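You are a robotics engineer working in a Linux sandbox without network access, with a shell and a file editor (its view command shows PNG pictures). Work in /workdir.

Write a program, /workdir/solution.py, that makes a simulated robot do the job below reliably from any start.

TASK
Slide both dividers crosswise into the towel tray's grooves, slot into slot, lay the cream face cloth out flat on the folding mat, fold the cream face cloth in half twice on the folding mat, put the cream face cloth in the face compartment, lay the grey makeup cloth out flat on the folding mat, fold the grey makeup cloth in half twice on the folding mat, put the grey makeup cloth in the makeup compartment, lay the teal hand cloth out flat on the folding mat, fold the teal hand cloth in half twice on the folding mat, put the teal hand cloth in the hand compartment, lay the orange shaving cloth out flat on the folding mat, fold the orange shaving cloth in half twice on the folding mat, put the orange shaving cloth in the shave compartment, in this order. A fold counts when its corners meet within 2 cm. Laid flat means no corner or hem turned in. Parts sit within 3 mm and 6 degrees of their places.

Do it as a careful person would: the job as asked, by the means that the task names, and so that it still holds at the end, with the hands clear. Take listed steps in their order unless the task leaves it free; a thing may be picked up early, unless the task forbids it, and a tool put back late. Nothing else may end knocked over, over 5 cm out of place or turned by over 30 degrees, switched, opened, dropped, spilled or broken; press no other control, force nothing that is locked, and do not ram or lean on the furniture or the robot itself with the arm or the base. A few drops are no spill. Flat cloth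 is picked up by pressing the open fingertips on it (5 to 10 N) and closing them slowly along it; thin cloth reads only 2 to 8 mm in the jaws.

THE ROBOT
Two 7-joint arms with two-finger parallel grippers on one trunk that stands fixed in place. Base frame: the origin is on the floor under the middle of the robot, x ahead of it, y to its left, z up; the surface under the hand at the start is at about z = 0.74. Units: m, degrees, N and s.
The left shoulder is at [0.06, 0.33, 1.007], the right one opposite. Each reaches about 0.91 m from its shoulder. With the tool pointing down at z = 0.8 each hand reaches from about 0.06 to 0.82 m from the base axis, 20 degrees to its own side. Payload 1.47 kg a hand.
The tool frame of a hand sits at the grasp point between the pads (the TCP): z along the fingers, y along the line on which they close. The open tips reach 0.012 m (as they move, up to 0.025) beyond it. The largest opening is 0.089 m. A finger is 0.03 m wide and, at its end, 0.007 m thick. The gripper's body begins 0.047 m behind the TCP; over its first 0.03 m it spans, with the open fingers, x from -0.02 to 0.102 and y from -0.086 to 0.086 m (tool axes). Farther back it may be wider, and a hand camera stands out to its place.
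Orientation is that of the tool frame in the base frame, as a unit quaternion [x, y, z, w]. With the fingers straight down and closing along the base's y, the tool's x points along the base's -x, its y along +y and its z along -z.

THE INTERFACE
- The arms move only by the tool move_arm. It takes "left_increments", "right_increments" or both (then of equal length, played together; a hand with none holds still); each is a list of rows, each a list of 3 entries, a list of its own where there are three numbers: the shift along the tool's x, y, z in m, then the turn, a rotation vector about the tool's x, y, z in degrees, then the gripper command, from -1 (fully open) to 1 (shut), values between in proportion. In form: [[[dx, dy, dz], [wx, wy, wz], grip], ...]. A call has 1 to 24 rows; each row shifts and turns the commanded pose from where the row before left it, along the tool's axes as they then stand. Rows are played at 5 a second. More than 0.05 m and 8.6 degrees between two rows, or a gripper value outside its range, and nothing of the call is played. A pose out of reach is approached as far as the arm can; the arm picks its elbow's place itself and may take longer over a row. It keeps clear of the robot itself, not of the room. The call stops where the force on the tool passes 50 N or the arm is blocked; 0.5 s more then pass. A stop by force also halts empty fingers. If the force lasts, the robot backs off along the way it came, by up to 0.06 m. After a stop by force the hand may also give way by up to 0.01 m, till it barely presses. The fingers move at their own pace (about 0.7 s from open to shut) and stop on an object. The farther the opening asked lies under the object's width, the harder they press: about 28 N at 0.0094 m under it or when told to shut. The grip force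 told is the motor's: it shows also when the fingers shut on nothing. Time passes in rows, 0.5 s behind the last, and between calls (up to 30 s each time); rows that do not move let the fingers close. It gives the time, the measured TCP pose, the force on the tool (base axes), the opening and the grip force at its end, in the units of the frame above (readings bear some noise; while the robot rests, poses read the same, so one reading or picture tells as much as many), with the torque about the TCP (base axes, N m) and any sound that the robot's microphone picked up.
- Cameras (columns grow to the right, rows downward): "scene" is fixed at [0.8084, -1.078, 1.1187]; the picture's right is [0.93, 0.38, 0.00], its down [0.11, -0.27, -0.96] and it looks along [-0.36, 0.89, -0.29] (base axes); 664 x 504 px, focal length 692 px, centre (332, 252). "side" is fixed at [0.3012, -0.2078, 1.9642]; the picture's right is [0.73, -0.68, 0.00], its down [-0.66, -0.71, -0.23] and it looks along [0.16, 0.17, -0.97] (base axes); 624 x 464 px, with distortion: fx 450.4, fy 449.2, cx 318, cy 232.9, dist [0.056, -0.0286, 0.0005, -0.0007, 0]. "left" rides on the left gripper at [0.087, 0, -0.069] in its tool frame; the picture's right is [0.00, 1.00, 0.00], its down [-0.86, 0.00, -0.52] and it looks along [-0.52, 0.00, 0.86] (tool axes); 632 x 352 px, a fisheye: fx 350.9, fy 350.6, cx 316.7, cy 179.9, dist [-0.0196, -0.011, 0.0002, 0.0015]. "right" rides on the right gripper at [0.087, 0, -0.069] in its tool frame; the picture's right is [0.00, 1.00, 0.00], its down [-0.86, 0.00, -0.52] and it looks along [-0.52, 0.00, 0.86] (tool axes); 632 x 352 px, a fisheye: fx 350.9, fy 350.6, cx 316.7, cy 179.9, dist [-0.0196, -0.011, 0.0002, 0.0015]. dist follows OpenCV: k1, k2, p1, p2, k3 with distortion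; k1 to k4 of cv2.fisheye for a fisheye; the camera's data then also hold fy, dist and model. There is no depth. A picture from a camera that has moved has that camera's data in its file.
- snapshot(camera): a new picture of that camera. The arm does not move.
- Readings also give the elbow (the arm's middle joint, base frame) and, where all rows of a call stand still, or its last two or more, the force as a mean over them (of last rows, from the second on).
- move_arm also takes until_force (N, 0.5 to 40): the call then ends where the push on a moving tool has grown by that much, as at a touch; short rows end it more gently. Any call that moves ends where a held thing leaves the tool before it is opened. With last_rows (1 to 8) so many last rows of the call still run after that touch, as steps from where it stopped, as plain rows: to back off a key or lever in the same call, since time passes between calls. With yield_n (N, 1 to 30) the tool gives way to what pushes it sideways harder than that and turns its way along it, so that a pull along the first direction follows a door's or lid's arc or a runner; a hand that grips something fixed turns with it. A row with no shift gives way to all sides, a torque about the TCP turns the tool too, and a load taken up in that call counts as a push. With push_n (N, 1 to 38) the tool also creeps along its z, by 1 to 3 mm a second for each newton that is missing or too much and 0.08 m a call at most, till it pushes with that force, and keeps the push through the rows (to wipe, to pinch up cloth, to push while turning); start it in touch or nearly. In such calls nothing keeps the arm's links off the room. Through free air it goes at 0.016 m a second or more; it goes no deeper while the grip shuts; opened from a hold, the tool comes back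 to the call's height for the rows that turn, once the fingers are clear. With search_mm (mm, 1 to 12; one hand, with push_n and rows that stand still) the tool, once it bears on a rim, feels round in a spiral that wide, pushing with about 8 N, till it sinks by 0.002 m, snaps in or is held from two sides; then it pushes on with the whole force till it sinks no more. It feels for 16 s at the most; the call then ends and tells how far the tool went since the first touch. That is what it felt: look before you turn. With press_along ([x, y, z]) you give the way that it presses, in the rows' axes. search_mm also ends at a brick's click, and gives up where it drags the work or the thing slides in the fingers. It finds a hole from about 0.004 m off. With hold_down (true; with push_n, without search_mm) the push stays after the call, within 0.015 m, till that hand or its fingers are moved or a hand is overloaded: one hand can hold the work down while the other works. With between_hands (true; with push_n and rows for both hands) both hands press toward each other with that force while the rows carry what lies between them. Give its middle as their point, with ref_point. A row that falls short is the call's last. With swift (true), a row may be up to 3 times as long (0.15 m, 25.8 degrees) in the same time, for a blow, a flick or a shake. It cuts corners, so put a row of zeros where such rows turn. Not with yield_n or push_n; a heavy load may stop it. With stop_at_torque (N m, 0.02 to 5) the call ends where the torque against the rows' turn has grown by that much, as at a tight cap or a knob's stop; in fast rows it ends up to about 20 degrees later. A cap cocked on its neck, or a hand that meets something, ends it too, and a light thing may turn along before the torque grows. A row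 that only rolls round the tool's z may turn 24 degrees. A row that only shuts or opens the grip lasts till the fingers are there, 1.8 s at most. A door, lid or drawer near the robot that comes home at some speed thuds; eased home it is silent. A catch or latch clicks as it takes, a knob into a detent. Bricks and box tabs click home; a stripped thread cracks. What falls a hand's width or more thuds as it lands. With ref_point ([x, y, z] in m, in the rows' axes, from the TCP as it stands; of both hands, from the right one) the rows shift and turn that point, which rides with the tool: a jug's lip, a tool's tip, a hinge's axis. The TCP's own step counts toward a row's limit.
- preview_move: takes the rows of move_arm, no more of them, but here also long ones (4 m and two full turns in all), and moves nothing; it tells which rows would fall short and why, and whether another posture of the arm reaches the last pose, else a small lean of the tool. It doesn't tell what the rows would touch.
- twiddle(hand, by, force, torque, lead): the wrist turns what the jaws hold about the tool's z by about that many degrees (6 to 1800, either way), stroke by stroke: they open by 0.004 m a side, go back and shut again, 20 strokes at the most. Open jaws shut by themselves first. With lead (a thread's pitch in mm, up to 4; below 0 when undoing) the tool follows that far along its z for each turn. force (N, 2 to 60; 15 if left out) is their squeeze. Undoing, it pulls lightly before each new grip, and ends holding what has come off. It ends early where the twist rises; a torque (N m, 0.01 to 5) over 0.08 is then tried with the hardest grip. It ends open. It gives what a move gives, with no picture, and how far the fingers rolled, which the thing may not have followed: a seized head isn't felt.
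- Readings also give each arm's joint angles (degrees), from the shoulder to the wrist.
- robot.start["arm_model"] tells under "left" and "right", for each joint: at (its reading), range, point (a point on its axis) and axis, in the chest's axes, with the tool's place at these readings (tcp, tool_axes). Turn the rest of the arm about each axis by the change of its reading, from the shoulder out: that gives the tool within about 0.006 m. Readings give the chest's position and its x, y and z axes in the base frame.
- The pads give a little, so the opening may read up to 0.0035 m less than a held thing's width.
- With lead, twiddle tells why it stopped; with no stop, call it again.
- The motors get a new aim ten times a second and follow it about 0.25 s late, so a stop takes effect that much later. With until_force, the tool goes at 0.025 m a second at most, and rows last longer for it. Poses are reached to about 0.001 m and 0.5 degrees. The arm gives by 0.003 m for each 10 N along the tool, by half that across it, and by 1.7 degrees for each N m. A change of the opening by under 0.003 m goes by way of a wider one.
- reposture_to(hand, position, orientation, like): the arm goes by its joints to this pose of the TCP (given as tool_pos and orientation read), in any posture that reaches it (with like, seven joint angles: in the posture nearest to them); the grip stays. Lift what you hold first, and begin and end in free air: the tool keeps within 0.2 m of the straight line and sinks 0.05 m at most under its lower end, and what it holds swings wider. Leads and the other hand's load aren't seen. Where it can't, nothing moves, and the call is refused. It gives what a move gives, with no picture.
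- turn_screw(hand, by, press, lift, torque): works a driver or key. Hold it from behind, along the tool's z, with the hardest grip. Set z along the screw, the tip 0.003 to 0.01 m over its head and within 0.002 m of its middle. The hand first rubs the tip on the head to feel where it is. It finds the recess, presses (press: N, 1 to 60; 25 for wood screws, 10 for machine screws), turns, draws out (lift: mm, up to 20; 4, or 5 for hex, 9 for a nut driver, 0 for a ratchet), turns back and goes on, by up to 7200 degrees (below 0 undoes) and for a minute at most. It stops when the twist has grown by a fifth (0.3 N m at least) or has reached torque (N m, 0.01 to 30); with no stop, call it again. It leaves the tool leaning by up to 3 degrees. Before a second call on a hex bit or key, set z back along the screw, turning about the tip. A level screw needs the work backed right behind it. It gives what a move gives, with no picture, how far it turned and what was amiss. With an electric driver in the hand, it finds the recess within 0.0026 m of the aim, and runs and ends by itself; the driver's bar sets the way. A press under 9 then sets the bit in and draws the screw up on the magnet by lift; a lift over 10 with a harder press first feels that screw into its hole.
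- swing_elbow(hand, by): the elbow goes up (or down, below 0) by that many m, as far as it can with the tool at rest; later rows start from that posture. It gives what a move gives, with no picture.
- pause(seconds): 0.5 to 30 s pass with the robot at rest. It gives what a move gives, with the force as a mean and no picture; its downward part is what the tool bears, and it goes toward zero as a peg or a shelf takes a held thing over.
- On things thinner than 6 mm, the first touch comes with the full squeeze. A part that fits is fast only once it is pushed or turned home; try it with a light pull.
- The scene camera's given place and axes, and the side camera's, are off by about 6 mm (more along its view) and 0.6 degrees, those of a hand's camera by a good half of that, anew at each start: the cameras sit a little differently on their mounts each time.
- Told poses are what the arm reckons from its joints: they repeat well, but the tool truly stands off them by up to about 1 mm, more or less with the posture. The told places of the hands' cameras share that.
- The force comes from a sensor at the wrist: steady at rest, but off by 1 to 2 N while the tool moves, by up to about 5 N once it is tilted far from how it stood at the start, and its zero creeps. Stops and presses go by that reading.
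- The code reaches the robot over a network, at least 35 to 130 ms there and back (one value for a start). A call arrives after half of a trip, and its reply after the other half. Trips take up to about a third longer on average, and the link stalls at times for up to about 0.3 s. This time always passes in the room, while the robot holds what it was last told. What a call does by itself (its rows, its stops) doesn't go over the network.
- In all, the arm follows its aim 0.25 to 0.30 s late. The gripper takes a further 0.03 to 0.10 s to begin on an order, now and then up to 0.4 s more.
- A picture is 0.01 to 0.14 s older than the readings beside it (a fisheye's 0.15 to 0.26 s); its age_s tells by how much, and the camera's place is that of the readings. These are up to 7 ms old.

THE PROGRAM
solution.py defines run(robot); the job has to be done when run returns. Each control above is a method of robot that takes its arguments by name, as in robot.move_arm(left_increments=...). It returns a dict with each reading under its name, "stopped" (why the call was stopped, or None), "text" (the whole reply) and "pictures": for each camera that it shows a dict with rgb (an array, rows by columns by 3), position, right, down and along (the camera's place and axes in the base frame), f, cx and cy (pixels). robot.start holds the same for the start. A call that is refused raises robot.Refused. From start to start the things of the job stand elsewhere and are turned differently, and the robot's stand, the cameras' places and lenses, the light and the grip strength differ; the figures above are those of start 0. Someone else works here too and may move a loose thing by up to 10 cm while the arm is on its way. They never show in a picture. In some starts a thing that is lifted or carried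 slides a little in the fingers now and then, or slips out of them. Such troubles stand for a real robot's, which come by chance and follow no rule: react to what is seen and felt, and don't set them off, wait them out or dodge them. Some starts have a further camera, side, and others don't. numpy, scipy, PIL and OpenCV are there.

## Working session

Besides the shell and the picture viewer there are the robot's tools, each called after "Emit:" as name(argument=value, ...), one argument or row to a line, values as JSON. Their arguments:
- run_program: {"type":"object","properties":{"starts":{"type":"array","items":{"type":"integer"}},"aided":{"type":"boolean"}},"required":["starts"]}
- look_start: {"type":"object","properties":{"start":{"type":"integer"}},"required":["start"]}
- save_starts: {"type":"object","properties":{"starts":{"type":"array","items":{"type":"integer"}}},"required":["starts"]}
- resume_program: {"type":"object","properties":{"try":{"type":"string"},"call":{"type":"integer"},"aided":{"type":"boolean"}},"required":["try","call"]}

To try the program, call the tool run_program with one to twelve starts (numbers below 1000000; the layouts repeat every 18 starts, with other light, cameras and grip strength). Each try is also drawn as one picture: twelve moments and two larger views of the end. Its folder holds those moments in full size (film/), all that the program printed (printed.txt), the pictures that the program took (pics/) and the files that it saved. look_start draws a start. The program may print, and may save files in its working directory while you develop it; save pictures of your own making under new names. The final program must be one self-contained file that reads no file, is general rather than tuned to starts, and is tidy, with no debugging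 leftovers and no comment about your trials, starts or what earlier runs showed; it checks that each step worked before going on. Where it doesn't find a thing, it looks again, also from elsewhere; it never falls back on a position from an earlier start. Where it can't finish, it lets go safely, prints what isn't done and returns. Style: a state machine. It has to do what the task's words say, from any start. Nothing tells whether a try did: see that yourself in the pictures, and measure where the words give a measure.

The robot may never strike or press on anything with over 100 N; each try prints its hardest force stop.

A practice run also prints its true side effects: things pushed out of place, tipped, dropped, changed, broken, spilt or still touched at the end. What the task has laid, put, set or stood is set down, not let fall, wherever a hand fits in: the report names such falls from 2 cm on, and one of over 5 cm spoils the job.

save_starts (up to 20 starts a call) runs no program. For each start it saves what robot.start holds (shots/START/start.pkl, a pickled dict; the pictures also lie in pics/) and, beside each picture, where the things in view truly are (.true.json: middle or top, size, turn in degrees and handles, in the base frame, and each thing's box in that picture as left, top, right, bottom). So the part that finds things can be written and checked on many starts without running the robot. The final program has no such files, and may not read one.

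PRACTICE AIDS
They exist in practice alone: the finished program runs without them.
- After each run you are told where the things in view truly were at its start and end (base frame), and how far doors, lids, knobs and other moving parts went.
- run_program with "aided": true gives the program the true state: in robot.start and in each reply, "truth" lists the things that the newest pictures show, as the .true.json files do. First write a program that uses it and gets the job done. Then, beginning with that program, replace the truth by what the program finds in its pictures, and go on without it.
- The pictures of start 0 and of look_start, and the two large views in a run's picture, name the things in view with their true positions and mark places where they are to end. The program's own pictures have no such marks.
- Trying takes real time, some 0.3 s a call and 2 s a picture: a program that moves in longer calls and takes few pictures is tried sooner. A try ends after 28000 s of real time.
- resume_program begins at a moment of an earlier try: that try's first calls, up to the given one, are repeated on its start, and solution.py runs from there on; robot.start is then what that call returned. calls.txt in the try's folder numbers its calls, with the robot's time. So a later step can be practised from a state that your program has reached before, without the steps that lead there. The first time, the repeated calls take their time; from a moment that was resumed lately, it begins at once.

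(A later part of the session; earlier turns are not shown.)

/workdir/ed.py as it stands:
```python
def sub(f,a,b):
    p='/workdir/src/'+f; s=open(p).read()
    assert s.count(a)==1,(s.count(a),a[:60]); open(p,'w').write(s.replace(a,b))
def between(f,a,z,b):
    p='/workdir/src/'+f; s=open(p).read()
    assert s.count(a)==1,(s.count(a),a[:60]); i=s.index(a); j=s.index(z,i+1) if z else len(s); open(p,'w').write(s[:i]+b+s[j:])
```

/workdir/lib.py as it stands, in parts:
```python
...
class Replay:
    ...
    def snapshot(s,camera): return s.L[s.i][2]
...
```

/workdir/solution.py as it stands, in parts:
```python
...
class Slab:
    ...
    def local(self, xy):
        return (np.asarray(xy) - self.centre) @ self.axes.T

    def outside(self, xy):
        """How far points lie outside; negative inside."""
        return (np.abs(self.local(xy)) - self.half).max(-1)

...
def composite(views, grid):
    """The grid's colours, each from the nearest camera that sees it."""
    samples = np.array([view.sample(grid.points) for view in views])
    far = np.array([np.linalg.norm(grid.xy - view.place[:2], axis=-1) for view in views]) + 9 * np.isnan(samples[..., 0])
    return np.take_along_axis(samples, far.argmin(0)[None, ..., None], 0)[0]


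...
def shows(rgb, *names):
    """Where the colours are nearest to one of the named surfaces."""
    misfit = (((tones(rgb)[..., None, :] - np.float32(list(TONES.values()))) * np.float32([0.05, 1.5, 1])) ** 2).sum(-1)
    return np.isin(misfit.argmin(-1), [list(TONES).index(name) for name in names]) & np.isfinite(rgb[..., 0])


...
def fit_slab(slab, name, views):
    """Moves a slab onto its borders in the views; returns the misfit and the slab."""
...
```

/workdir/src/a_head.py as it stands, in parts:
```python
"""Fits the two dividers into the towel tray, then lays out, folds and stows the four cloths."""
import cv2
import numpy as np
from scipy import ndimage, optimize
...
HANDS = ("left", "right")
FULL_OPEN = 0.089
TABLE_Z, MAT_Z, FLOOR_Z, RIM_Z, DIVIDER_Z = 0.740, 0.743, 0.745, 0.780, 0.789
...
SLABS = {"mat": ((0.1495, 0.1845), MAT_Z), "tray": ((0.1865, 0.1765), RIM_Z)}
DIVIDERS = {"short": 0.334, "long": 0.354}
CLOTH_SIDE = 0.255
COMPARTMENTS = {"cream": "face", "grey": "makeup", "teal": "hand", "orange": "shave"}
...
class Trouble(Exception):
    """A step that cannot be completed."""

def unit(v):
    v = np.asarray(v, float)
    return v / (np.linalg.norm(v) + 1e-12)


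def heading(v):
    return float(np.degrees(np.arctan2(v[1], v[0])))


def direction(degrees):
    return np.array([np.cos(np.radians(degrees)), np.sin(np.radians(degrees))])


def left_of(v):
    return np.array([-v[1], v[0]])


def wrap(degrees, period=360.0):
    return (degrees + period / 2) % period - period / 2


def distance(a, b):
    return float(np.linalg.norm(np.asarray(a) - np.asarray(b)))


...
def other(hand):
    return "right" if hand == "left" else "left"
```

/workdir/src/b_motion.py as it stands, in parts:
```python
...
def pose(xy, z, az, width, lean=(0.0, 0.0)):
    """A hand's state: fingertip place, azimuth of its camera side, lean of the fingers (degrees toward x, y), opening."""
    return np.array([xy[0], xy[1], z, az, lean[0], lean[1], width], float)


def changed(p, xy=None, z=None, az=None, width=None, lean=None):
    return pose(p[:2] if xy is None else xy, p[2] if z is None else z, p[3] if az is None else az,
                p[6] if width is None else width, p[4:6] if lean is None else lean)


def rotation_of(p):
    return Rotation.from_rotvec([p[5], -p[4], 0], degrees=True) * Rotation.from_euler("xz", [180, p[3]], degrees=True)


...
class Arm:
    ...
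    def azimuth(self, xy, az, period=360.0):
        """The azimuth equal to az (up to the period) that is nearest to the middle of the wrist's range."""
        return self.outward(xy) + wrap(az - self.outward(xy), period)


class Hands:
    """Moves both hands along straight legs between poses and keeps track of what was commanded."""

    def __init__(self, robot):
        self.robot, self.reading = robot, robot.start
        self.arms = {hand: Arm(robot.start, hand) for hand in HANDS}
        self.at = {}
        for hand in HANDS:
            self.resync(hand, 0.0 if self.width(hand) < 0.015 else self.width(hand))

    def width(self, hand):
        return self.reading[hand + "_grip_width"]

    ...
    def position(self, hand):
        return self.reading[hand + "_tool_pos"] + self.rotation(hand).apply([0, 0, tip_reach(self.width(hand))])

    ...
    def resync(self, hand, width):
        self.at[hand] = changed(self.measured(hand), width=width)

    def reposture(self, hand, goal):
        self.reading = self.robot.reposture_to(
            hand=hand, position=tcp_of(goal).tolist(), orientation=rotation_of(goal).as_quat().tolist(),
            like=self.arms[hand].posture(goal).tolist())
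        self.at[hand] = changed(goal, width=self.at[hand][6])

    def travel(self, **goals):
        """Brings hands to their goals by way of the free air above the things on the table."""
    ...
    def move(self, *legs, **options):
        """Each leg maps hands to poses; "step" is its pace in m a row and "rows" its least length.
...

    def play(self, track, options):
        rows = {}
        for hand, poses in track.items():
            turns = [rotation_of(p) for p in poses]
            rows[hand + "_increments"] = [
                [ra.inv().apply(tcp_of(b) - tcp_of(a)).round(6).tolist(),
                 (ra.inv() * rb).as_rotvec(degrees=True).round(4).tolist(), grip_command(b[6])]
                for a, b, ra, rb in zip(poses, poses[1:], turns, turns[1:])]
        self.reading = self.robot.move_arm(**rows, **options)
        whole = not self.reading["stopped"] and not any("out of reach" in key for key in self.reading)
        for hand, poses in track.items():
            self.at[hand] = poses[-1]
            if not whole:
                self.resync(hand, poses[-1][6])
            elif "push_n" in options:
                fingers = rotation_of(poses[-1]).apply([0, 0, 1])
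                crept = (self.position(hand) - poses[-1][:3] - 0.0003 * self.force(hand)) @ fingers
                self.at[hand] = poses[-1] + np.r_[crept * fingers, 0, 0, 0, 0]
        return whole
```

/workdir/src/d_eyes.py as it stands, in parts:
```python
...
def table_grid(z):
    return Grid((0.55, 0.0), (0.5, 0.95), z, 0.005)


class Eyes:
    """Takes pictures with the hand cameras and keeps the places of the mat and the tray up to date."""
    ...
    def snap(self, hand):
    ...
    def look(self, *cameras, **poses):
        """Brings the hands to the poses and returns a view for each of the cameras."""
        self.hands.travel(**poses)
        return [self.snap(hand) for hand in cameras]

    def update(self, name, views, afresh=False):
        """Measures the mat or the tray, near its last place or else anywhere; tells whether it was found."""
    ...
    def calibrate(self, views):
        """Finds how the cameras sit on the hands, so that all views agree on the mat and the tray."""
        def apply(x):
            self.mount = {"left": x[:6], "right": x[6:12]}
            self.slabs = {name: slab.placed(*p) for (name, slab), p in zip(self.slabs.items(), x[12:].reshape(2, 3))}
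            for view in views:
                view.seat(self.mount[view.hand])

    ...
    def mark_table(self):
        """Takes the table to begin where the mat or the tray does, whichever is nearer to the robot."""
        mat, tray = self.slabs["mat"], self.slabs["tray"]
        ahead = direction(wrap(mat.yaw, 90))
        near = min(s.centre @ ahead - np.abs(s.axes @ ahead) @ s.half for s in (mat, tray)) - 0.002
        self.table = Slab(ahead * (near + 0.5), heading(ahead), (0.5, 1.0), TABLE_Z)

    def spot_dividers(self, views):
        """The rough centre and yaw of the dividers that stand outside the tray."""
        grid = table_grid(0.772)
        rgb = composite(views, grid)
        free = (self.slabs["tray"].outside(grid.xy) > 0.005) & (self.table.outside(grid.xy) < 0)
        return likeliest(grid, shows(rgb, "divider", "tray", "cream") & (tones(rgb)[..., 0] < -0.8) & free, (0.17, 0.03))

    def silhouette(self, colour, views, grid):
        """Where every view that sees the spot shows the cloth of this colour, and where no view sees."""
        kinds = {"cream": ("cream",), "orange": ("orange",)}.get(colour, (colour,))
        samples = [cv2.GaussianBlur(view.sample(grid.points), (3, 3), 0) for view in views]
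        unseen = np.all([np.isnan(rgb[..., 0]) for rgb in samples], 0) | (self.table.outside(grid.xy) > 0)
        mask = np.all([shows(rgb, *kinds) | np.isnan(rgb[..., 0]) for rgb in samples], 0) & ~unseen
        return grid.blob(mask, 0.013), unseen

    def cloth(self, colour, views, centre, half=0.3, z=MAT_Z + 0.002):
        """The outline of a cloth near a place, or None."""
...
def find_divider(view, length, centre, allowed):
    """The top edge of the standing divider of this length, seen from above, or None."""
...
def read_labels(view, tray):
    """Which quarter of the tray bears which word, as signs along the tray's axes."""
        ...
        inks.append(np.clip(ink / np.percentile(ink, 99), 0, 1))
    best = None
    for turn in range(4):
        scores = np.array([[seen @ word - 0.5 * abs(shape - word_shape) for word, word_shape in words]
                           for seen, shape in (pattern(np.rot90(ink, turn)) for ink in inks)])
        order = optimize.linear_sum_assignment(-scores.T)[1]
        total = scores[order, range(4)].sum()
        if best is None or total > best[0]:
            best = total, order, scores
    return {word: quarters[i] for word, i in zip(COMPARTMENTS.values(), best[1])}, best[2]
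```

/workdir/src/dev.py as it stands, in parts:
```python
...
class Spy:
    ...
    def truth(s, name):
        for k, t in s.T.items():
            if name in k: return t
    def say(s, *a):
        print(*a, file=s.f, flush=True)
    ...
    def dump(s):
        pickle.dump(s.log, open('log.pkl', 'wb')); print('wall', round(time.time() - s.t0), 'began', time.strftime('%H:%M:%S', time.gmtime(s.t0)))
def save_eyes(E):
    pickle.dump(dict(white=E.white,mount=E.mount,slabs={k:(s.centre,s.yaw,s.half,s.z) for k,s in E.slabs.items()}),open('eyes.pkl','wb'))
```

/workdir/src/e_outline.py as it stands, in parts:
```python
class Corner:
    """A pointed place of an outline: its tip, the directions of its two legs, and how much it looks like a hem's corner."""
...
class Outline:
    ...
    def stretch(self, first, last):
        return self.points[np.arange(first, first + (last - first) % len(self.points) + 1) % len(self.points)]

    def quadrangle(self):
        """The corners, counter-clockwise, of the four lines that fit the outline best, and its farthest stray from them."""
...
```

```bash
cd /workdir; python - <<'E'
from ed import *
sub('a_head.py','import cv2\n','from collections import Counter\nfrom enum import Enum, auto\n\nimport cv2\n')
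sub('a_head.py','''def unit(''','''class Interrupted(Exception):
    """A move that ended early, as when a held thing slips out."""


def unit(''')
sub('b_motion.py','''def rotation_of(''','''def shifted(p, xy=(0.0, 0.0), z=0.0, **others):
    return changed(p, xy=p[:2] + xy, z=p[2] + z, **others)


def backed(p, by):
    """The pose drawn back along its fingers."""
    return p - np.r_[rotation_of(p).apply([0, 0, by]), 0, 0, 0, 0]


def rotation_of(''')
sub('b_motion.py','''        return self.outward(xy) + wrap(az - self.outward(xy), period)
''','''        return self.outward(xy) + wrap(az - self.outward(xy), period)

    def lean(self, xy):
        """The lean of the fingers that the arm needs to reach a place on the table."""
        radius = distance(xy, self.shoulder)
        return unit(xy - self.shoulder) * np.degrees((radius - np.clip(radius, 0.19, 0.710)) / 0.25)

    def overhead(self, xy, z, az=None, lean=28.0):
        """A pose from which the camera looks down on a place."""
        az = self.outward(xy) if az is None else az
        place = xy - 0.04 * direction(az)
        limit = 0.69 + 0.25 * np.sin(np.radians(lean)) * (direction(az) @ unit(place - self.shoulder))
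        place = self.shoulder + unit(place - self.shoulder) * np.clip(distance(place, self.shoulder), 0.22, limit)
        return pose(place, z, az, FULL_OPEN, lean * direction(az))
''')
sub('b_motion.py','''    def play(self''','''    def carry(self, *legs, **options):
        if not self.move(*legs, **options):
            raise Interrupted

    def play(self''')
sub('d_eyes.py','''            best = total, order, scores
    return {word: quarters[i] for word, i in zip(COMPARTMENTS.values(), best[1])}, best[2]''','''            best = total, order
    return {word: quarters[i] for word, i in zip(COMPARTMENTS.values(), best[1])}''')
sub('d_eyes.py','''        kinds = {"cream": ("cream",), "orange": ("orange",)}.get(colour, (colour,))
''','')
sub('d_eyes.py','shows(rgb, *kinds)','shows(rgb, colour)')
E
cat > src/g_job.py <<'E'
# ---------------------------------------------------------------- the job

T = dict(f1_short=0.0125, f1_z=0.008, f1_lean=0, f2_from_open=0.05, f2_short=0.04, f2_z=0.016, f2_lean=20, f2_high=0.85,
         st_step=0.010, st_deep=0.030, st_land=0.045, st_end=0.040, st_lean=0)


class State(Enum):
    SURVEY = auto()
    TAKE_DIVIDER = auto()
    INSERT_DIVIDER = auto()
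    SEAT_DIVIDER = auto()
    FIND_CLOTH = auto()
    DRAW_OUT = auto()
    OPEN_UP = auto()
    INSPECT = auto()
    SPREAD = auto()
    FOLD_ONCE = auto()
    FOLD_AGAIN = auto()
    STOW = auto()
    RECOVER = auto()
    REVIEW = auto()
    DONE = auto()


class Job:
    """The state machine: each state has a method of its name, which returns the next state."""

    def __init__(self, robot):
        self.robot = robot
        self.hands = Hands(robot)
        self.arms = self.hands.arms
        self.eyes = Eyes(robot, self.hands)
        self.todo = list(DIVIDERS) + list(COMPARTMENTS)
        self.visits = Counter()
        self.quarters, self.places = {}, {}
        self.rack = self.cloth = self.corners = self.pair = None

    @property
    def item(self):
        return self.todo[0]

    @property
    def mat(self):
        return self.eyes.slabs["mat"]

    @property
    def tray(self):
        return self.eyes.slabs["tray"]

    def run(self):
        state = State.SURVEY
        try:
            while state is not State.DONE:
                state = self.step(state)
        except (Trouble, self.robot.Refused) as reason:
            print("Not done:", ", ".join(self.todo), "-", reason)
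        self.withdraw()

    def step(self, state):
        key = state, len(self.todo)
        self.visits[key] += 1
        if self.visits[key] > (30 if state is State.INSPECT else 12):
            raise Trouble(f"no success at the step {state.name.lower()}")
        try:
            return getattr(self, state.name.lower())()
        except Interrupted:
            return State.RECOVER

    def tries(self, state):
        return self.visits[state, len(self.todo)]

    def next_item(self):
        self.todo.pop(0)
        if not self.todo:
            return State.REVIEW
        return State.TAKE_DIVIDER if self.item in DIVIDERS else State.FIND_CLOTH

    def withdraw(self):
        self.hands.travel(**{hand: self.aside(hand) for hand in HANDS})

    # ------------------------------------------------------------ looking

    def aside(self, hand):
        """Where a hand waits while the other one works on the mat."""
        return pose(self.mat.at(0.02, 0.42 * SIDE[hand]), 1.03, 60 * SIDE[hand], FULL_OPEN)

    def look_at_table(self, shift=(0.0, 0.0)):
        return self.eyes.look(*HANDS, **{hand: shifted(SURVEY_POSES[hand], shift) for hand in HANDS})

    def look_at_mat(self):
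        return self.eyes.look(*HANDS, **{hand: pose(self.mat.at(0, 0.125 * side), MAT_Z + 0.335, 90 * side,
                                                    FULL_OPEN, (0, 8 * side)) for hand, side in SIDE.items()})

    def look_at_tray(self, az, width=FULL_OPEN, **others):
        """Measures the tray from above with the right hand's camera, following it if it was moved."""
        for _ in range(4):
            before = self.tray.centre
            above = self.arms["right"].overhead(before + 0.02 * direction(az), 1.05, az, 25)
            view, = self.eyes.look("right", right=changed(above, width=width), **others)
            if self.eyes.update("tray", [view]) and distance(before, self.tray.centre) < 0.02:
                return view
        raise Trouble("the tray isn't in sight")

    def beside_tray(self):
        """A pose from which the left hand's camera watches the tray."""
        return pose(self.tray.centre + (0, 0.30), 1.0, 90, FULL_OPEN, (0, -22))

    def tray_moved(self):
        misfit, seen = fit_slab(self.tray, "tray", [self.eyes.snap("left")])
        return misfit > 0.005 or distance(seen.centre, self.tray.centre) > 0.01 or abs(seen.yaw - self.tray.yaw) > 2

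    def survey(self):
        for hand in sorted(HANDS, key=lambda h: SIDE[h] * self.hands.at[h][1]):
            self.hands.reposture(hand, SURVEY_POSES[hand])
        views = self.look_at_table(LOOK_SHIFTS[(self.tries(State.SURVEY) - 1) % len(LOOK_SHIFTS)])
        if not all(self.eyes.update(name, views, afresh=True) for name in SLABS):
            return State.SURVEY
        views += self.look_at_mat()
        for az, cameras in ((0, HANDS), (-90, ["right"])):
            views += self.eyes.look(*cameras, left=self.arms["left"].overhead(self.mat.centre, 1.0, -60),
                                    right=self.arms["right"].overhead(self.tray.centre + 0.02 * direction(az), 1.05, az, 25))
        self.eyes.update("tray", views[-2:], afresh=True)
        self.eyes.calibrate(views)
        if any(fit_slab(slab, name, views)[0] > 0.002 for name, slab in self.eyes.slabs.items()):
            return State.SURVEY
        self.eyes.mark_table()
        self.quarters = read_labels(views[-2], self.tray)
        self.rack = self.eyes.spot_dividers(views[:2])
        self.note_cloths(views[:2])
        return State.TAKE_DIVIDER

    def note_cloths(self, views):
        grid = table_grid(0.76)
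        rgb = composite(views, grid)
        for colour in COMPARTMENTS:
            blob = grid.blob(shows(rgb, colour) & (self.eyes.table.outside(grid.xy) < -0.01), 0.04)
            self.places[colour] = grid.xy[blob].mean(0) if blob.any() else None

    # ------------------------------------------------------------ dividers

    def groove_azimuth(self):
        """The hand's azimuth along the grooves of the divider whose turn it is."""
        return self.arms["right"].azimuth(self.tray.centre, self.tray.yaw + 90 * (self.item == "short") + 35, 180) - 35

    def take_divider(self):
        arm, hands = self.arms["right"], self.hands
        self.look_at_tray(self.groove_azimuth(), left=self.beside_tray())
        centre, yaw = self.rack
        view, = self.eyes.look("right", right=arm.overhead(centre, 0.93, arm.azimuth(centre, yaw + 90, 180), 31))
        divider = find_divider(view, DIVIDERS[self.item], centre, lambda xy: self.tray.outside(xy) > 0.003)
        if divider is None:
            shift = LOOK_SHIFTS[(self.tries(State.TAKE_DIVIDER) - 1) % len(LOOK_SHIFTS)]
            self.rack = self.eyes.spot_dividers(self.look_at_table(shift))
            return State.TAKE_DIVIDER
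        az = arm.azimuth(divider.centre, divider.yaw + 35, 180) - 35
        place = divider.centre - GRIP_OFFSET[self.item] * direction(az)
        grip = pose(place, DIVIDER_Z - GRIP_DEPTH, az, 0.03, arm.lean(place))
        hands.travel(right=backed(grip, 0.035))
        if not hands.move(dict(right=grip, step=0.005), until_force=5):
            return State.TAKE_DIVIDER
        hands.move(dict(right=changed(grip, width=0), rows=2))
        if not 0.002 < hands.width("right") < 0.009:
            hands.move(dict(right=grip))
            return State.TAKE_DIVIDER
        hands.carry(dict(right=backed(hands.at["right"], 0.03), step=0.01),
                    dict(right=changed(hands.at["right"], z=0.84), step=0.025))
        return State.INSERT_DIVIDER

    def insert_divider(self):
        """Dips one end into its groove, slides it against the wall, and then lets the other end down."""
        hands, attempt = self.hands, self.tries(State.INSERT_DIVIDER) - 1
        if attempt:
            self.look_at_tray(self.groove_azimuth(), width=0, left=self.beside_tray())
        az, half = self.groove_azimuth(), DIVIDERS[self.item] / 2
        along = direction(az)

        def holding(ahead, z, pitch):
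            """The pose that puts the divider's leading lower corner so far ahead of its seat, at this height."""
            p = pose(self.tray.centre + (half + ahead) * along, z, az, 0, -pitch * along)
            p[:3] -= rotation_of(p).apply([half + GRIP_OFFSET[self.item], 0, DIVIDER_HEIGHT - GRIP_DEPTH])
            return p

        def strain():
            return np.linalg.norm(hands.reading["right_ft_torque"] - free)

        hover = holding(-DIP_MARGINS[attempt % len(DIP_MARGINS)], RIM_Z + 0.012, 6)
        hands.carry(dict(right=changed(hover, z=0.84, lean=(0, 0))), dict(right=hover, rows=2), dict(right=hover))
        if self.tray_moved():
            return State.INSERT_DIVIDER
        hands.resync("right", 0)
        free = np.array(hands.reading["right_ft_torque"])
        entered = hands.move(dict(right=hover), dict(right=shifted(hover, z=-0.026), step=0.004), until_force=2.5)
        self.note("dip", entered, strain())
        if entered and strain() < 0.17:
            hands.move(dict(right=holding(0.003, RIM_Z - 0.014, 6), step=0.001), until_force=2.5)
            ahead = (hands.position("right")[:2] - holding(0, 0, 6)[:2]) @ along
            self.note("wall", ahead, strain())
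            ahead += 0.014 * np.sin(np.radians(6)) - 0.001
            entered = hands.move(dict(right=holding(ahead - 0.0015, RIM_Z - 0.014, 6)),
                                 dict(right=holding(ahead, RIM_Z - 0.014, 0), step=0.002), until_force=4)
            self.note("level", entered, strain())
            if entered and strain() < 0.2:
                hands.move(dict(right=holding(ahead, FLOOR_Z - 0.002, 0), step=0.004), until_force=8)
                self.note("down", hands.position("right")[2], strain())
                if hands.position("right")[2] < holding(0, FLOOR_Z, 0)[2] + 0.012:
                    hands.move(dict(right=changed(hands.at["right"], width=0.025)))
                    return State.SEAT_DIVIDER
        hands.carry(dict(right=changed(hands.at["right"], z=0.84), step=0.015))
        return State.INSERT_DIVIDER

    def note(self, *what):
        pass

    def seat_divider(self):
        """Presses the divider home near both ends, which also measures its height, and looks at it."""
        hands, az = self.hands, self.groove_azimuth()
        heights = []
        hands.move(dict(right=changed(hands.at["right"], z=DIVIDER_Z + 0.025), step=0.02))
        for side in (1, -1):
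            over = pose(self.tray.centre + 0.11 * side * direction(az), DIVIDER_Z + 0.025, az, 0)
            hands.move(dict(right=changed(hands.at["right"], z=over[2])), dict(right=over, rows=3))
            hands.move(dict(right=changed(over, z=DIVIDER_Z - 0.006), step=0.004), until_force=6)
            heights.append(hands.position("right")[2] - DIVIDER_Z)
        view = self.look_at_tray(0)
        seen = find_divider(view, DIVIDERS[self.item], self.tray.centre, lambda xy: self.tray.outside(xy) < 0)
        self.note("seat", np.round(heights, 4), seen and (seen.centre - self.tray.centre, seen.yaw))
        return self.next_item()

    # ------------------------------------------------------------ gripping cloth

    def holds(self, hand):
        return self.hands.at[hand][6] == 0 and self.hands.width(hand) > 0.0008

    def pinch(self, **poses):
        """Presses the open fingertips on the cloth and closes them along it."""
        hands = self.hands
        start = {hand: backed(p, 0.010) for hand, p in poses.items()}
        hands.travel(**start)
        hands.move(dict(start, rows=3), dict({h: changed(p, az=p[3] + 1.5, width=0) for h, p in start.items()}, rows=5),
                   dict({h: changed(p, width=0) for h, p in start.items()}, rows=3), push_n=7)
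        self.note("pinch", *[hands.width(hand) for hand in poses])
        if not all(self.holds(hand) for hand in poses):
            raise Interrupted

    def scoop(self, hand, edge, inward, depth, thickness):
        """Takes all layers at an edge: one fingertip presses on them while the other closes in from the mat."""
        def closing(share):
            width = (depth + 0.008) * share
            gap = max(width, 1.7 * thickness)
            return pose(edge + inward * (depth - gap / 2), MAT_Z + thickness / 2 + 0.004, az, width,
                        inward * np.degrees(np.arcsin(thickness / (gap + 0.007))))

        hands, az = self.hands, self.arms[hand].azimuth(edge, heading(inward) + 90, 180)
        hands.travel(**{hand: closing(1), other(hand): self.aside(other(hand))})
        hands.move({hand: closing(1), "rows": 4}, *[{hand: closing(s)} for s in np.linspace(0.88, 0, 8)],
                   {hand: closing(0), "rows": 3}, push_n=7)
        self.note("scoop", hands.width(hand))
        if not self.holds(hand):
            raise Interrupted

    def let_go(self, holding, outward, width=0.02, sweep=0.035):
        """Opens a little and strokes outward, which turns the held hem out."""
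        at = {hand: self.hands.at[hand] for hand in holding}
        self.hands.move(dict({h: shifted(p, z=0.004, width=width) for h, p in at.items()}, rows=2),
                        dict({h: shifted(p, sweep * outward, 0.008, width=width) for h, p in at.items()}, step=0.01),
                        dict({h: shifted(p, 1.15 * sweep * outward, 0.06, width=width) for h, p in at.items()}, step=0.03))

    def lay_down(self, span, length):
        """Lifts the cloth by both hands till it hangs free, and draws it down across the mat, away from the robot."""
        hands, mat = self.hands, self.mat
        first = dict(hands.at)
        line = first["left"][:2] - first["right"][:2]
        turn = wrap(mat.yaw + 90 - heading(line))
        begin = mat.local((first["left"][:2] + first["right"][:2]) / 2)

        def both(middle, height, share=1.0, **pace):
            reach = direction(heading(line) + turn * share) * np.interp(share, (0, 1), (np.linalg.norm(line), span)) / 2
            places = {hand: mat.at(middle) + side * reach for hand, side in SIDE.items()}
            return dict({hand: pose(xy, MAT_Z + height, first[hand][3] + turn * share, 0, first[hand][4:6] * (1 - share))
                         for hand, xy in places.items()}, **pace)

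        hands.carry(*[both(begin + ((-0.05, 0) - begin) * s, 0.22 * s, s * s) for s in (0.2, 0.4, 0.6, 0.8, 1.0)],
                    both((-0.19, 0), 0.27), both((-0.19, 0), 0.27))
        end = length - 0.135
        hands.carry(both((end - 0.035, 0), 0.06, step=0.035), both((end, 0), 0.012, step=0.025))
        self.let_go(HANDS, mat.axes[0])

    def recover(self):
        """Sets down on the mat whatever is still held after a broken-off move."""
        holding = [hand for hand in HANDS if self.holds(hand)]
        if self.item in DIVIDERS:
            if holding:
                return State.INSERT_DIVIDER
            raise Trouble("the divider slipped out of the fingers")
        hands = self.hands
        raised = [hand for hand in holding if hands.at[hand][2] > MAT_Z + 0.04]
        if len(raised) == 2:
            self.lay_down(distance(hands.at["left"][:2], hands.at["right"][:2]), 0.23)
        elif raised:
            hands.travel(**{other(raised[0]): self.aside(other(raised[0]))})
            self.trail(raised[0], hands.at[raised[0]][3])
            return State.OPEN_UP
        else:
            self.let_go(HANDS, np.zeros(2), width=0.035)
        return State.FIND_CLOTH

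    # ------------------------------------------------------------ laying out

    def find_cloth(self):
        """Looks down on the cloth where it was last seen, or else searches the table for it."""
        for shift in LOOK_SHIFTS:
            for height in (0.98, 1.02, 1.08):
                place = self.places[self.item]
                if place is None:
                    break
                hand = "left" if self.mat.local(place)[1] > 0 else "right"
                views = self.eyes.look(hand, **{hand: self.arms[hand].overhead(place, height),
                                                other(hand): self.aside(other(hand))})
                if self.see_cloth(views, place):
                    return State.DRAW_OUT
            self.note_cloths(self.look_at_table(shift))
        raise Trouble(f"the {self.item} cloth isn't in sight")

    def see_cloth(self, views, place):
        """Notes the cloth's outline and place; tells whether all that lies on the table is in sight."""
        self.cloth = self.eyes.cloth(self.item, views, place)
        self.places[self.item] = self.cloth and self.cloth.centre
        return bool(self.cloth) and (self.eyes.table.outside(self.cloth.cut.reshape(-1, 2)) < -0.002).sum() < 60

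    def draw_out(self):
        """Picks the cloth up by its plainest corner and trails it over the mat."""
        def worth(choice):
            corner, hand = choice
            lean = np.linalg.norm(self.arms[hand].lean(corner.tip))
            return (corner.merit - 0.012 * lean - (lean > 32) - (self.tray.outside(corner.tip) < 0.035)
                    + 0.02 * SIDE[hand] * np.sign(self.mat.local(corner.tip)[1]))

        corners = self.cloth.corners() or [Corner(self.cloth.points, self.cloth.points[:, 0].argmax())]
        corner, hand = max(((c, hand) for c in corners for hand in HANDS), key=worth)
        arm, place = self.arms[hand], corner.tip + 0.028 * corner.inward
        lean = arm.lean(place)
        az = arm.outward(place) if np.linalg.norm(lean) > 4 else arm.azimuth(place, heading(corner.inward), 180)
        self.note("corner", hand, corner.tip, round(corner.merit, 2), lean)
        if self.hands.at[other(hand)][3] != self.aside(other(hand))[3]:
            self.hands.travel(**{other(hand): self.aside(other(hand))})
        self.pinch(**{hand: pose(place, self.ground(place), az, 0.035, lean)})
        over = self.cloth.centre + 0.4 * (self.mat.centre - self.cloth.centre)
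        self.hands.carry({hand: changed(self.hands.at[hand], xy=(place + self.cloth.centre) / 2, z=0.95)},
                         {hand: changed(self.hands.at[hand], xy=over, z=1.13, lean=(0, 0))})
        self.trail(hand, az + self.mat.yaw - 90 * SIDE[hand] - heading(corner.inward))
        return State.OPEN_UP

    def ground(self, xy):
        return MAT_Z if self.mat.outside(xy) < 0.01 else TABLE_Z

    def trail(self, hand, az):
        """Draws the hanging cloth down along the mat toward the hand's own side; its lowest corner trails behind."""
        way = [(self.mat.at(-0.015, 0.04 + SIDE[hand] * y), MAT_Z + z) for y, z in ((-0.19, 0.39), (0.08, 0.06), (0.2, 0.03))]
        middle = self.arms[hand].outward(way[1][0])
        az = middle + np.clip(wrap(az - middle), -140, 140)
        self.hands.carry({hand: pose(*way[0], az, 0)}, swift=True)
        self.hands.carry(*[{hand: pose(xy, z, az, 0), "step": 0.04} for xy, z in way[1:]])
        self.places[self.item] = self.mat.at(0, 0.04)

    def open_up(self):
        """The free hand takes the hem near the trailing corner; laid down by both, the cloth shows a whole edge."""
        holder = next(hand for hand in HANDS if self.hands.at[hand][6] == 0)
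        hand, held = other(holder), self.hands.at[holder][:2]
        side = SIDE[hand]
        views = self.eyes.look(hand, **{hand: pose(held + 0.35 * side * self.mat.axes[1], 0.98, 90 * side, FULL_OPEN,
                                                   (0, 8 * side))})
        self.see_cloth(views, self.mat.centre)
        corners = [c for c in self.cloth.corners() if distance(c.tip, held) > 0.24] if self.cloth else []
        if not corners:
            self.let_go([holder], -side * self.mat.axes[1], sweep=0.01)
            return State.INSPECT
        corner = max(corners, key=lambda c: distance(c.tip, held) + 0.03 * c.merit)
        way = 1 if corner.on_length > corner.back_length else -1
        before, hem, after = np.take(self.cloth.points, corner.index + way * np.array([60, 72, 84]), 0, mode="wrap")
        place = hem + 0.018 * way * left_of(unit(after - before))
        self.note("hem", corner.tip, round(corner.angle), corner.on_length, corner.back_length, round(distance(corner.tip, held), 3))
        az = 90 * side + wrap(heading(place - held) - 90 * side)
        self.pinch(**{hand: pose(place, self.ground(place), self.within_wrist(hand, place, az), 0.035)})
        self.lay_down(distance(place, held) - 0.005, 0.23)
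        return State.INSPECT

    def within_wrist(self, hand, place, az):
        """The azimuth, or its opposite where the wrist can't turn so far."""
        turn = az - self.arms[hand].outward(place)
        return az if abs(turn) < 165 else az - 180 * np.sign(turn)

    def measure_on_mat(self):
        views = self.look_at_mat()
        before = self.mat.centre
        if self.eyes.update("mat", views) and distance(before, self.mat.centre) > 0.02:
            views = self.look_at_mat()
        return self.see_cloth(views, self.mat.centre)

    def rectangle(self):
        """Notes the cloth's corners (far left, near left, near right, far right); returns their sides and the stray."""
        corners, stray = self.cloth.quadrangle()
        self.corners = np.roll(corners, -int(self.mat.local(corners).sum(1).argmax()), 0)
        sides = np.linalg.norm(self.corners - np.roll(self.corners, -1, 0), axis=1)
        self.note("rect", self.mat.local(self.corners).round(3).tolist(), sides.round(3), round(stray, 4), round(self.cloth.area, 4))
        return sides, stray

    def inspect(self):
        """Decides whether the cloth lies flat on the mat, can be spread by one edge, or has to be drawn out anew."""
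        if not self.measure_on_mat():
            return State.FIND_CLOTH
        sides, stray = self.rectangle()
        askew = wrap(heading(self.corners[0] - self.corners[1]) - self.mat.yaw)
        if (stray < 0.008 and np.abs(sides - CLOTH_SIDE).max() < 0.011 and abs(askew) < 12
                and self.mat.outside(self.corners).max() < 0):
            return State.FOLD_ONCE
        self.pair = self.best_edge()
        return State.SPREAD if self.pair else State.DRAW_OUT

    def best_edge(self):
        """The two corners, in counter-clockwise order, that most likely have one whole hem between them."""
        best, corners = (0.12, None), self.cloth.corners()
        for a in corners:
            for b in corners:
                hem, chord = self.cloth.stretch(a.index, b.index), distance(a.tip, b.tip)
                if 0.215 < chord < CLOTH_SIDE + 0.012 and len(hem) < 290:
                    worth = (np.sqrt((a.merit + 0.03) * (b.merit + 0.03)) * np.exp(-((chord - CLOTH_SIDE) / 0.035) ** 2)
                             * (1 - 0.8 * self.mat.local((a.tip + b.tip) / 2)[0]))
                    if worth > best[0] and min(self.tray.outside(a.tip), self.tray.outside(b.tip)) > 0.02:
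                        best = worth, (a, b)
        self.note("edge", round(best[0], 2), best[1] and [c.tip for c in best[1]])
        return best[1]

    def spread(self):
        """Takes two neighbouring corners and lays the cloth down flat."""
        a, b = self.pair
        grips = [(a.tip + 0.022 * a.on + 0.012 * left_of(a.on), -a.on),
                 (b.tip + 0.022 * b.back - 0.012 * left_of(b.back), -b.back)]
        grips = dict(zip(HANDS, sorted(grips, key=lambda grip: -grip[0][1])))
        poses = {}
        for hand, (place, outward) in grips.items():
            az = self.within_wrist(hand, place, 90 * SIDE[hand] + wrap(heading(outward) - 90 * SIDE[hand]))
            poses[hand] = pose(place, self.ground(place), az, 0.026, self.arms[hand].lean(place))
        self.pinch(**poses)
        self.lay_down(max(distance(grips["left"][0], grips["right"][0]), CLOTH_SIDE - 0.052), CLOTH_SIDE - 0.028)
        return State.INSPECT

    # ------------------------------------------------------------ folding and stowing

    def fold_over(self, ends, height, lean, high=0.85):
        """Carries the held hem over in an arch to the given places and lets it go there."""
        first = {hand: self.hands.at[hand] for hand in ends}
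        ways = {hand: ends[hand] - first[hand][:2] for hand in ends}
        way = np.mean(list(ways.values()), 0)
        top = high * np.linalg.norm(way) / 2
        self.hands.carry(*[dict({hand: shifted(p, ways[hand] * share, z, lean=p[4:6] * (1 - share) - unit(way) * lean * share)
                                 for hand, p in first.items()}, step=0.025)
                           for share, z in ((0.4, top), (0.6, top), (1.0, height))])
        self.note("held")
        self.let_go(ends, unit(way))

    def fold_once(self):
        """Both hands bring the far corners onto the near ones."""
        far_left, near_left, near_right, far_right = self.corners
        poses, ends = {}, {}
        for hand, far, near in (("left", far_left, near_left), ("right", far_right, near_right)):
            outward, way = SIDE[hand] * unit(far_left - far_right), unit(near - far)
            poses[hand] = pose(far - 0.025 * outward + 0.010 * way, MAT_Z, heading(outward), 0.025)
            ends[hand] = near - 0.025 * outward - (0.010 + T["f1_short"]) * way
        self.pinch(**poses)
        self.fold_over(ends, T["f1_z"], T["f1_lean"])
        if not self.measure_on_mat():
            return State.FIND_CLOTH
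        sides, stray = self.rectangle()
        if stray > 0.02 or np.abs(sides - CLOTH_SIDE * np.array([0.5, 1, 0.5, 1])).max() > 0.02:
            return State.INSPECT
        return State.FOLD_AGAIN

    def fold_again(self):
        """The right hand brings the right end, both layers, onto the left end."""
        far_left, near_left, near_right, far_right = self.corners
        edge = near_right + T["f2_from_open"] * unit(far_right - near_right)
        goal = near_left + T["f2_from_open"] * unit(far_left - near_left)
        way = unit(goal - edge)
        self.scoop("right", edge, way, 0.028, 0.007)
        self.fold_over({"right": goal - T["f2_short"] / 2 * way}, T["f2_z"], T["f2_lean"], T["f2_high"])
        if not self.measure_on_mat():
            return State.FIND_CLOTH
        sides, stray = self.rectangle()
        if stray > 0.03 or np.abs(sides - CLOTH_SIDE / 2).max() > 0.03:
            return State.INSPECT
        return State.STOW

    def stow(self):
        """Takes the folded cloth by its last fold and lays it into its compartment."""
        hands = self.hands
        far_left, near_left, near_right, far_right = self.corners
        edge = (near_right + far_right) / 2
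        inward = left_of(unit(far_right - near_right))
        self.look_at_tray(0, left=self.aside("left"))
        self.scoop("right", edge, inward, T["st_deep"], T["st_step"])
        held = hands.at["right"]
        middle = self.tray.at(self.quarters[COMPARTMENTS[self.item]] * (self.tray.half / 2 - 0.0028))
        toward = direction(heading(inward) + wrap(self.tray.yaw - heading(inward), 90))

        def over(ahead, height, **pace):
            return dict(right=pose(middle + ahead * toward, FLOOR_Z + height,
                                   held[3] + wrap(heading(toward) - heading(inward)), 0, T["st_lean"] * toward), **pace)

        hands.carry(dict(right=shifted(held, 0.04 * inward, 0.09), step=0.025),
                    dict(right=shifted(held, 0.04 * inward, 0.18), step=0.03), over(T["st_land"] - 0.02, 0.18, step=0.04))
        self.note("hang")
        hands.carry(over(T["st_land"], 0.11, step=0.02), over(0, 0.075, step=0.02), over(-T["st_end"], 0.012, step=0.015))
        self.note("held")
        self.let_go(["right"], -toward, width=0.03, sweep=0.005)
        view = self.look_at_tray(0)
        self.see_cloth([view], middle)
        return self.next_item()

    def review(self):
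        return State.DONE


def run(robot):
    Job(robot).run()
E
python - <<'E'
from ed import *
sub('a_head.py','FULL_OPEN =','SIDE = {"left": 1, "right": -1}\nFULL_OPEN =')
sub('a_head.py','CLOTH_SIDE =','''DIVIDER_HEIGHT, GRIP_DEPTH = 0.045, 0.021
GRIP_OFFSET = {"short": 0.0, "long": 0.025}
DIP_MARGINS = (0.004, 0.005, 0.011, -0.002, 0.017)
CLOTH_SIDE =''')
sub('g_job.py','class State(','''SURVEY_POSES = {"left": pose((0.5, 0.27), 1.17, 0, FULL_OPEN, (28, 0)), "right": pose((0.5, -0.33), 1.17, 0, FULL_OPEN, (28, 0))}
LOOK_SHIFTS = ((0.0, 0.0), (-0.08, 0.15), (-0.08, -0.15), (0.08, 0.0))


class State(''')
E
cat > src/q.py <<'E'
np.set_printoptions(precision=4,suppress=True,linewidth=200,legacy='1.25')
import traceback
class Dev(Job):
    SNAP=True; LIMIT=900; LOOPS=4
    def true(s):
        S=s.robot
        t=S.truth(s.item) if s.todo else None
        if not t: return ''
        if s.item in DIVIDERS:
            tr=S.truth('face compartment'); return f"{((np.array(t['centre'])-tr['top']-[.091,-.0855,.0225])*1e3).round()} yaw{t['yaw']} tilt{t['tilt']} trayyaw{tr['yaw']}"
        c=np.array(t['own_corners']); m=np.array(S.truth('folding mat')['top']); d=np.sort([distance(c[i],c[j]) for i in range(4) for j in range(i)])
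        return f"{((c-m)*1e3).round().astype(int).tolist()} open{t['lies_open']} top{round((t['top_z']-.743)*1e3)} d{(d*1e3).round().astype(int).tolist()}".replace(', ',',')
    def note(s,*a):
        s.robot.say('   .',*[round(x,4) if isinstance(x,float) else x for x in a],'|',s.true() if a[0] not in ('rect','edge') else '')
        if s.SNAP and a[0] in ('held','hang','scoop'): s.robot.snapshot(camera='right' if a[0]!='hang' else 'scene')
    def tune(s): pass
    def step(s,state):
        S=s.robot; item=s.todo[0] if s.todo else ''
        if state is State.FOLD_ONCE: s.tune()
        if S.now>s.LIMIT or os.path.exists('/workdir/STOP'): raise Trouble('dev limit')
        if item in COMPARTMENTS and max(s.tries(State.DRAW_OUT),s.tries(State.SPREAD))>s.LOOPS and state is State.INSPECT: raise Trouble('dev loops')
        n=super().step(state)
        keep=s.todo; s.todo=[item] if item else []; S.say(f'@{len(S.log)-1} t={S.now:.0f}',item,state.name,'->',n.name,s.true()); s.todo=keep
        if state is State.SURVEY: save_eyes(s.eyes)
        return n
def run(robot):
    cv2.setNumThreads(1)
    S = Spy(robot)
    try: Exp(S).run()
    except Exception: S.say(traceback.format_exc()); print('CRASH',traceback.format_exc()[-400:])
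    finally: S.dump()
E
cat > src/x1.py <<'E'
class Exp(Dev):
    LIMIT=260
    def __init__(s,r): super().__init__(r); s.todo=s.todo[:3]
E
cat > b.sh <<'E'
#!/bin/sh
cd /workdir; if [ -n "$1" ]; then cat src/[a-z]_*.py src/dev.py src/q.py src/$1.py > solution.py; else cat src/[a-z]_*.py > solution.py; fi; python -c "import solution"
E
chmod +x b.sh; ./b.sh x1
```

```text
(no output)
```

Emit:
run_program(
  starts=[2001,2006,2009],
  aided=true,
)

```text
start 2001: the program ran to its end; ended at 137 s after 86 calls; force stops 0; side effects: none; picture: runs/013_start2001/film.png
truly, at the start (base frame, m): short tray divider middle [0.645, -0.42, 0.766], turned -90.0 degrees; long tray divider middle [0.685, -0.42, 0.766], turned -90.0 degrees; cream face cloth middle [0.333, 0.323, 0.76], its own corners [[0.261, 0.267, 0.743], [0.354, 0.254, 0.744], [0.418, 0.27, 0.743], [0.292, 0.444, 0.748]], 37% lying open; folding mat top [0.365, 0.0, 0.743], turned -90.0 degrees; face compartment top [0.339, -0.305, 0.745], turned -90.0 degrees; grey makeup cloth middle [0.664, 0.337, 0.76], its own corners [[0.716, 0.264, 0.743], [0.734, 0.365, 0.744], [0.717, 0.422, 0.743], [0.546, 0.297, 0.748]], 36% lying open; makeup compartment top [0.339, -0.476, 0.745], turned -90.0 degrees; teal hand cloth middle [0.641, 0.128, 0.759], its own corners [[0.639, 0.209, 0.75], [0.695, 0.124, 0.743], [0.509, 0.09, 0.747], [0.723, 0.044, 0.746]], 37% lying open; hand compartment top [0.52, -0.305, 0.745], turned -90.0 degrees; orange shaving cloth middle [0.596, -0.111, 0.759], its own corners [[0.535, -0.031, 0.743], [0.551, -0.126, 0.743], [0.55, -0.201, 0.745], [0.722, -0.068, 0.749]], 39% lying open; shave compartment top [0.52, -0.476, 0.745], turned -90.0 degrees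; bamboo towel tray middle [0.43, -0.39, 0.76], turned -90.0 degrees
truly, at the end (base frame, m): short tray divider middle [0.645, -0.42, 0.766], turned -90.0 degrees; long tray divider middle [0.685, -0.42, 0.766], turned -90.0 degrees; cream face cloth middle [0.333, 0.323, 0.76], its own corners [[0.261, 0.267, 0.743], [0.354, 0.254, 0.744], [0.418, 0.27, 0.743], [0.292, 0.444, 0.748]], 37% lying open; folding mat top [0.365, 0.0, 0.743], turned -90.0 degrees; face compartment top [0.339, -0.305, 0.745], turned -90.0 degrees; grey makeup cloth middle [0.664, 0.337, 0.76], its own corners [[0.716, 0.264, 0.743], [0.734, 0.365, 0.744], [0.717, 0.422, 0.743], [0.546, 0.297, 0.748]], 36% lying open; makeup compartment top [0.339, -0.476, 0.745], turned -90.0 degrees; teal hand cloth middle [0.641, 0.128, 0.759], its own corners [[0.639, 0.209, 0.75], [0.695, 0.124, 0.743], [0.509, 0.09, 0.747], [0.723, 0.044, 0.746]], 37% lying open; hand compartment top [0.52, -0.305, 0.745], turned -90.0 degrees; orange shaving cloth middle [0.596, -0.111, 0.759], its own corners [[0.535, -0.031, 0.743], [0.551, -0.126, 0.743], [0.55, -0.201, 0.745], [0.722, -0.068, 0.749]], 39% lying open; shave compartment top [0.52, -0.476, 0.745], turned -90.0 degrees; bamboo towel tray middle [0.43, -0.39, 0.76], turned -90.0 degrees
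Not done: short, long, cream - no success at the step take_divider
wall 144 began 16:07:43

start 2006: the program ran to its end; ended at 157 s after 99 calls; force stops 0; side effects: none; picture: runs/013_start2006/film.png
truly, at the start (base frame, m): short tray divider middle [0.745, -0.37, 0.766], turned -90.0 degrees; long tray divider middle [0.785, -0.37, 0.766], turned -90.0 degrees; cream face cloth middle [0.424, 0.329, 0.76], its own corners [[0.344, 0.283, 0.743], [0.433, 0.289, 0.743], [0.507, 0.273, 0.743], [0.39, 0.455, 0.749]], 38% lying open; folding mat top [0.465, 0.05, 0.743], turned -90.0 degrees; face compartment top [0.439, -0.255, 0.745], turned -90.0 degrees; grey makeup cloth middle [0.754, 0.41, 0.76], its own corners [[0.81, 0.337, 0.743], [0.792, 0.43, 0.742], [0.795, 0.499, 0.746], [0.633, 0.362, 0.749]], 37% lying open; makeup compartment top [0.439, -0.426, 0.745], turned -90.0 degrees; teal hand cloth middle [0.738, 0.182, 0.764], its own corners [[0.815, 0.28, 0.745], [0.811, 0.2, 0.743], [0.629, 0.15, 0.743], [0.691, 0.246, 0.743]], 26% lying open; hand compartment top [0.62, -0.255, 0.745], turned -90.0 degrees; orange shaving cloth middle [0.696, -0.061, 0.759], its own corners [[0.635, 0.019, 0.743], [0.651, -0.076, 0.743], [0.65, -0.151, 0.745], [0.822, -0.018, 0.749]], 39% lying open; shave compartment top [0.62, -0.426, 0.745], turned -90.0 degrees; bamboo towel tray middle [0.53, -0.34, 0.76], turned -90.0 degrees
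truly, at the end (base frame, m): short tray divider middle [0.745, -0.37, 0.766], turned -90.0 degrees; long tray divider middle [0.785, -0.37, 0.766], turned -90.0 degrees; cream face cloth middle [0.424, 0.329, 0.76], its own corners [[0.344, 0.283, 0.743], [0.433, 0.289, 0.743], [0.507, 0.273, 0.743], [0.39, 0.455, 0.749]], 38% lying open; folding mat top [0.465, 0.05, 0.743], turned -90.0 degrees; face compartment top [0.44, -0.255, 0.745], turned -90.0 degrees; grey makeup cloth middle [0.754, 0.41, 0.76], its own corners [[0.81, 0.337, 0.743], [0.792, 0.43, 0.742], [0.795, 0.499, 0.746], [0.633, 0.362, 0.749]], 37% lying open; makeup compartment top [0.439, -0.426, 0.745], turned -90.0 degrees; teal hand cloth middle [0.738, 0.182, 0.764], its own corners [[0.815, 0.28, 0.745], [0.811, 0.2, 0.743], [0.629, 0.15, 0.743], [0.691, 0.246, 0.743]], 26% lying open; hand compartment top [0.621, -0.255, 0.745], turned -90.0 degrees; orange shaving cloth middle [0.696, -0.061, 0.759], its own corners [[0.635, 0.019, 0.743], [0.651, -0.076, 0.743], [0.65, -0.151, 0.745], [0.822, -0.018, 0.749]], 39% lying open; shave compartment top [0.62, -0.426, 0.745], turned -90.0 degrees; bamboo towel tray middle [0.53, -0.34, 0.76], turned -90.0 degrees
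Not done: short, long, cream - no success at the step take_divider
wall 165 began 16:07:38

start 2009: the program ran to its end; ended at 142 s after 86 calls; force stops 0; side effects: none; picture: runs/013_start2009/film.png
truly, at the start (base frame, m): short tray divider middle [0.645, -0.27, 0.766], turned -90.0 degrees; long tray divider middle [0.685, -0.27, 0.766], turned -90.0 degrees; cream face cloth middle [0.336, 0.432, 0.759], its own corners [[0.27, 0.365, 0.743], [0.356, 0.397, 0.742], [0.433, 0.41, 0.745], [0.274, 0.548, 0.75]], 36% lying open; folding mat top [0.365, 0.15, 0.743], turned -90.0 degrees; face compartment top [0.34, -0.155, 0.745], turned -90.0 degrees; grey makeup cloth middle [0.648, 0.498, 0.76], its own corners [[0.701, 0.423, 0.743], [0.687, 0.515, 0.743], [0.69, 0.585, 0.748], [0.531, 0.451, 0.749]], 37% lying open; makeup compartment top [0.34, -0.325, 0.745], turned -90.0 degrees; teal hand cloth middle [0.633, 0.289, 0.762], its own corners [[0.635, 0.364, 0.746], [0.694, 0.279, 0.743], [0.502, 0.245, 0.749], [0.71, 0.31, 0.77]], 25% lying open; hand compartment top [0.521, -0.155, 0.745], turned -90.0 degrees; orange shaving cloth middle [0.596, 0.04, 0.759], its own corners [[0.535, 0.119, 0.743], [0.551, 0.024, 0.743], [0.55, -0.051, 0.745], [0.722, 0.082, 0.749]], 39% lying open; shave compartment top [0.521, -0.325, 0.745], turned -90.0 degrees; bamboo towel tray middle [0.43, -0.24, 0.76], turned -90.0 degrees
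truly, at the end (base frame, m): short tray divider middle [0.645, -0.27, 0.766], turned -90.0 degrees; long tray divider middle [0.685, -0.27, 0.766], turned -90.0 degrees; cream face cloth middle [0.336, 0.432, 0.759], its own corners [[0.27, 0.365, 0.743], [0.356, 0.397, 0.742], [0.433, 0.41, 0.745], [0.274, 0.548, 0.75]], 36% lying open; folding mat top [0.365, 0.15, 0.743], turned -90.0 degrees; face compartment top [0.34, -0.154, 0.745], turned -90.0 degrees; grey makeup cloth middle [0.648, 0.498, 0.76], its own corners [[0.701, 0.423, 0.743], [0.687, 0.515, 0.743], [0.69, 0.585, 0.748], [0.531, 0.451, 0.749]], 37% lying open; makeup compartment top [0.34, -0.325, 0.745], turned -90.0 degrees; teal hand cloth middle [0.633, 0.289, 0.762], its own corners [[0.635, 0.364, 0.746], [0.694, 0.279, 0.743], [0.502, 0.245, 0.749], [0.71, 0.31, 0.77]], 25% lying open; hand compartment top [0.521, -0.154, 0.745], turned -90.0 degrees; orange shaving cloth middle [0.596, 0.04, 0.759], its own corners [[0.535, 0.119, 0.743], [0.551, 0.024, 0.743], [0.55, -0.051, 0.745], [0.722, 0.082, 0.749]], 39% lying open; shave compartment top [0.521, -0.325, 0.745], turned -90.0 degrees; bamboo towel tray middle [0.43, -0.24, 0.76], turned -90.0 degrees
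Not done: short, long, cream - no success at the step take_divider
wall 149 began 16:07:40
```

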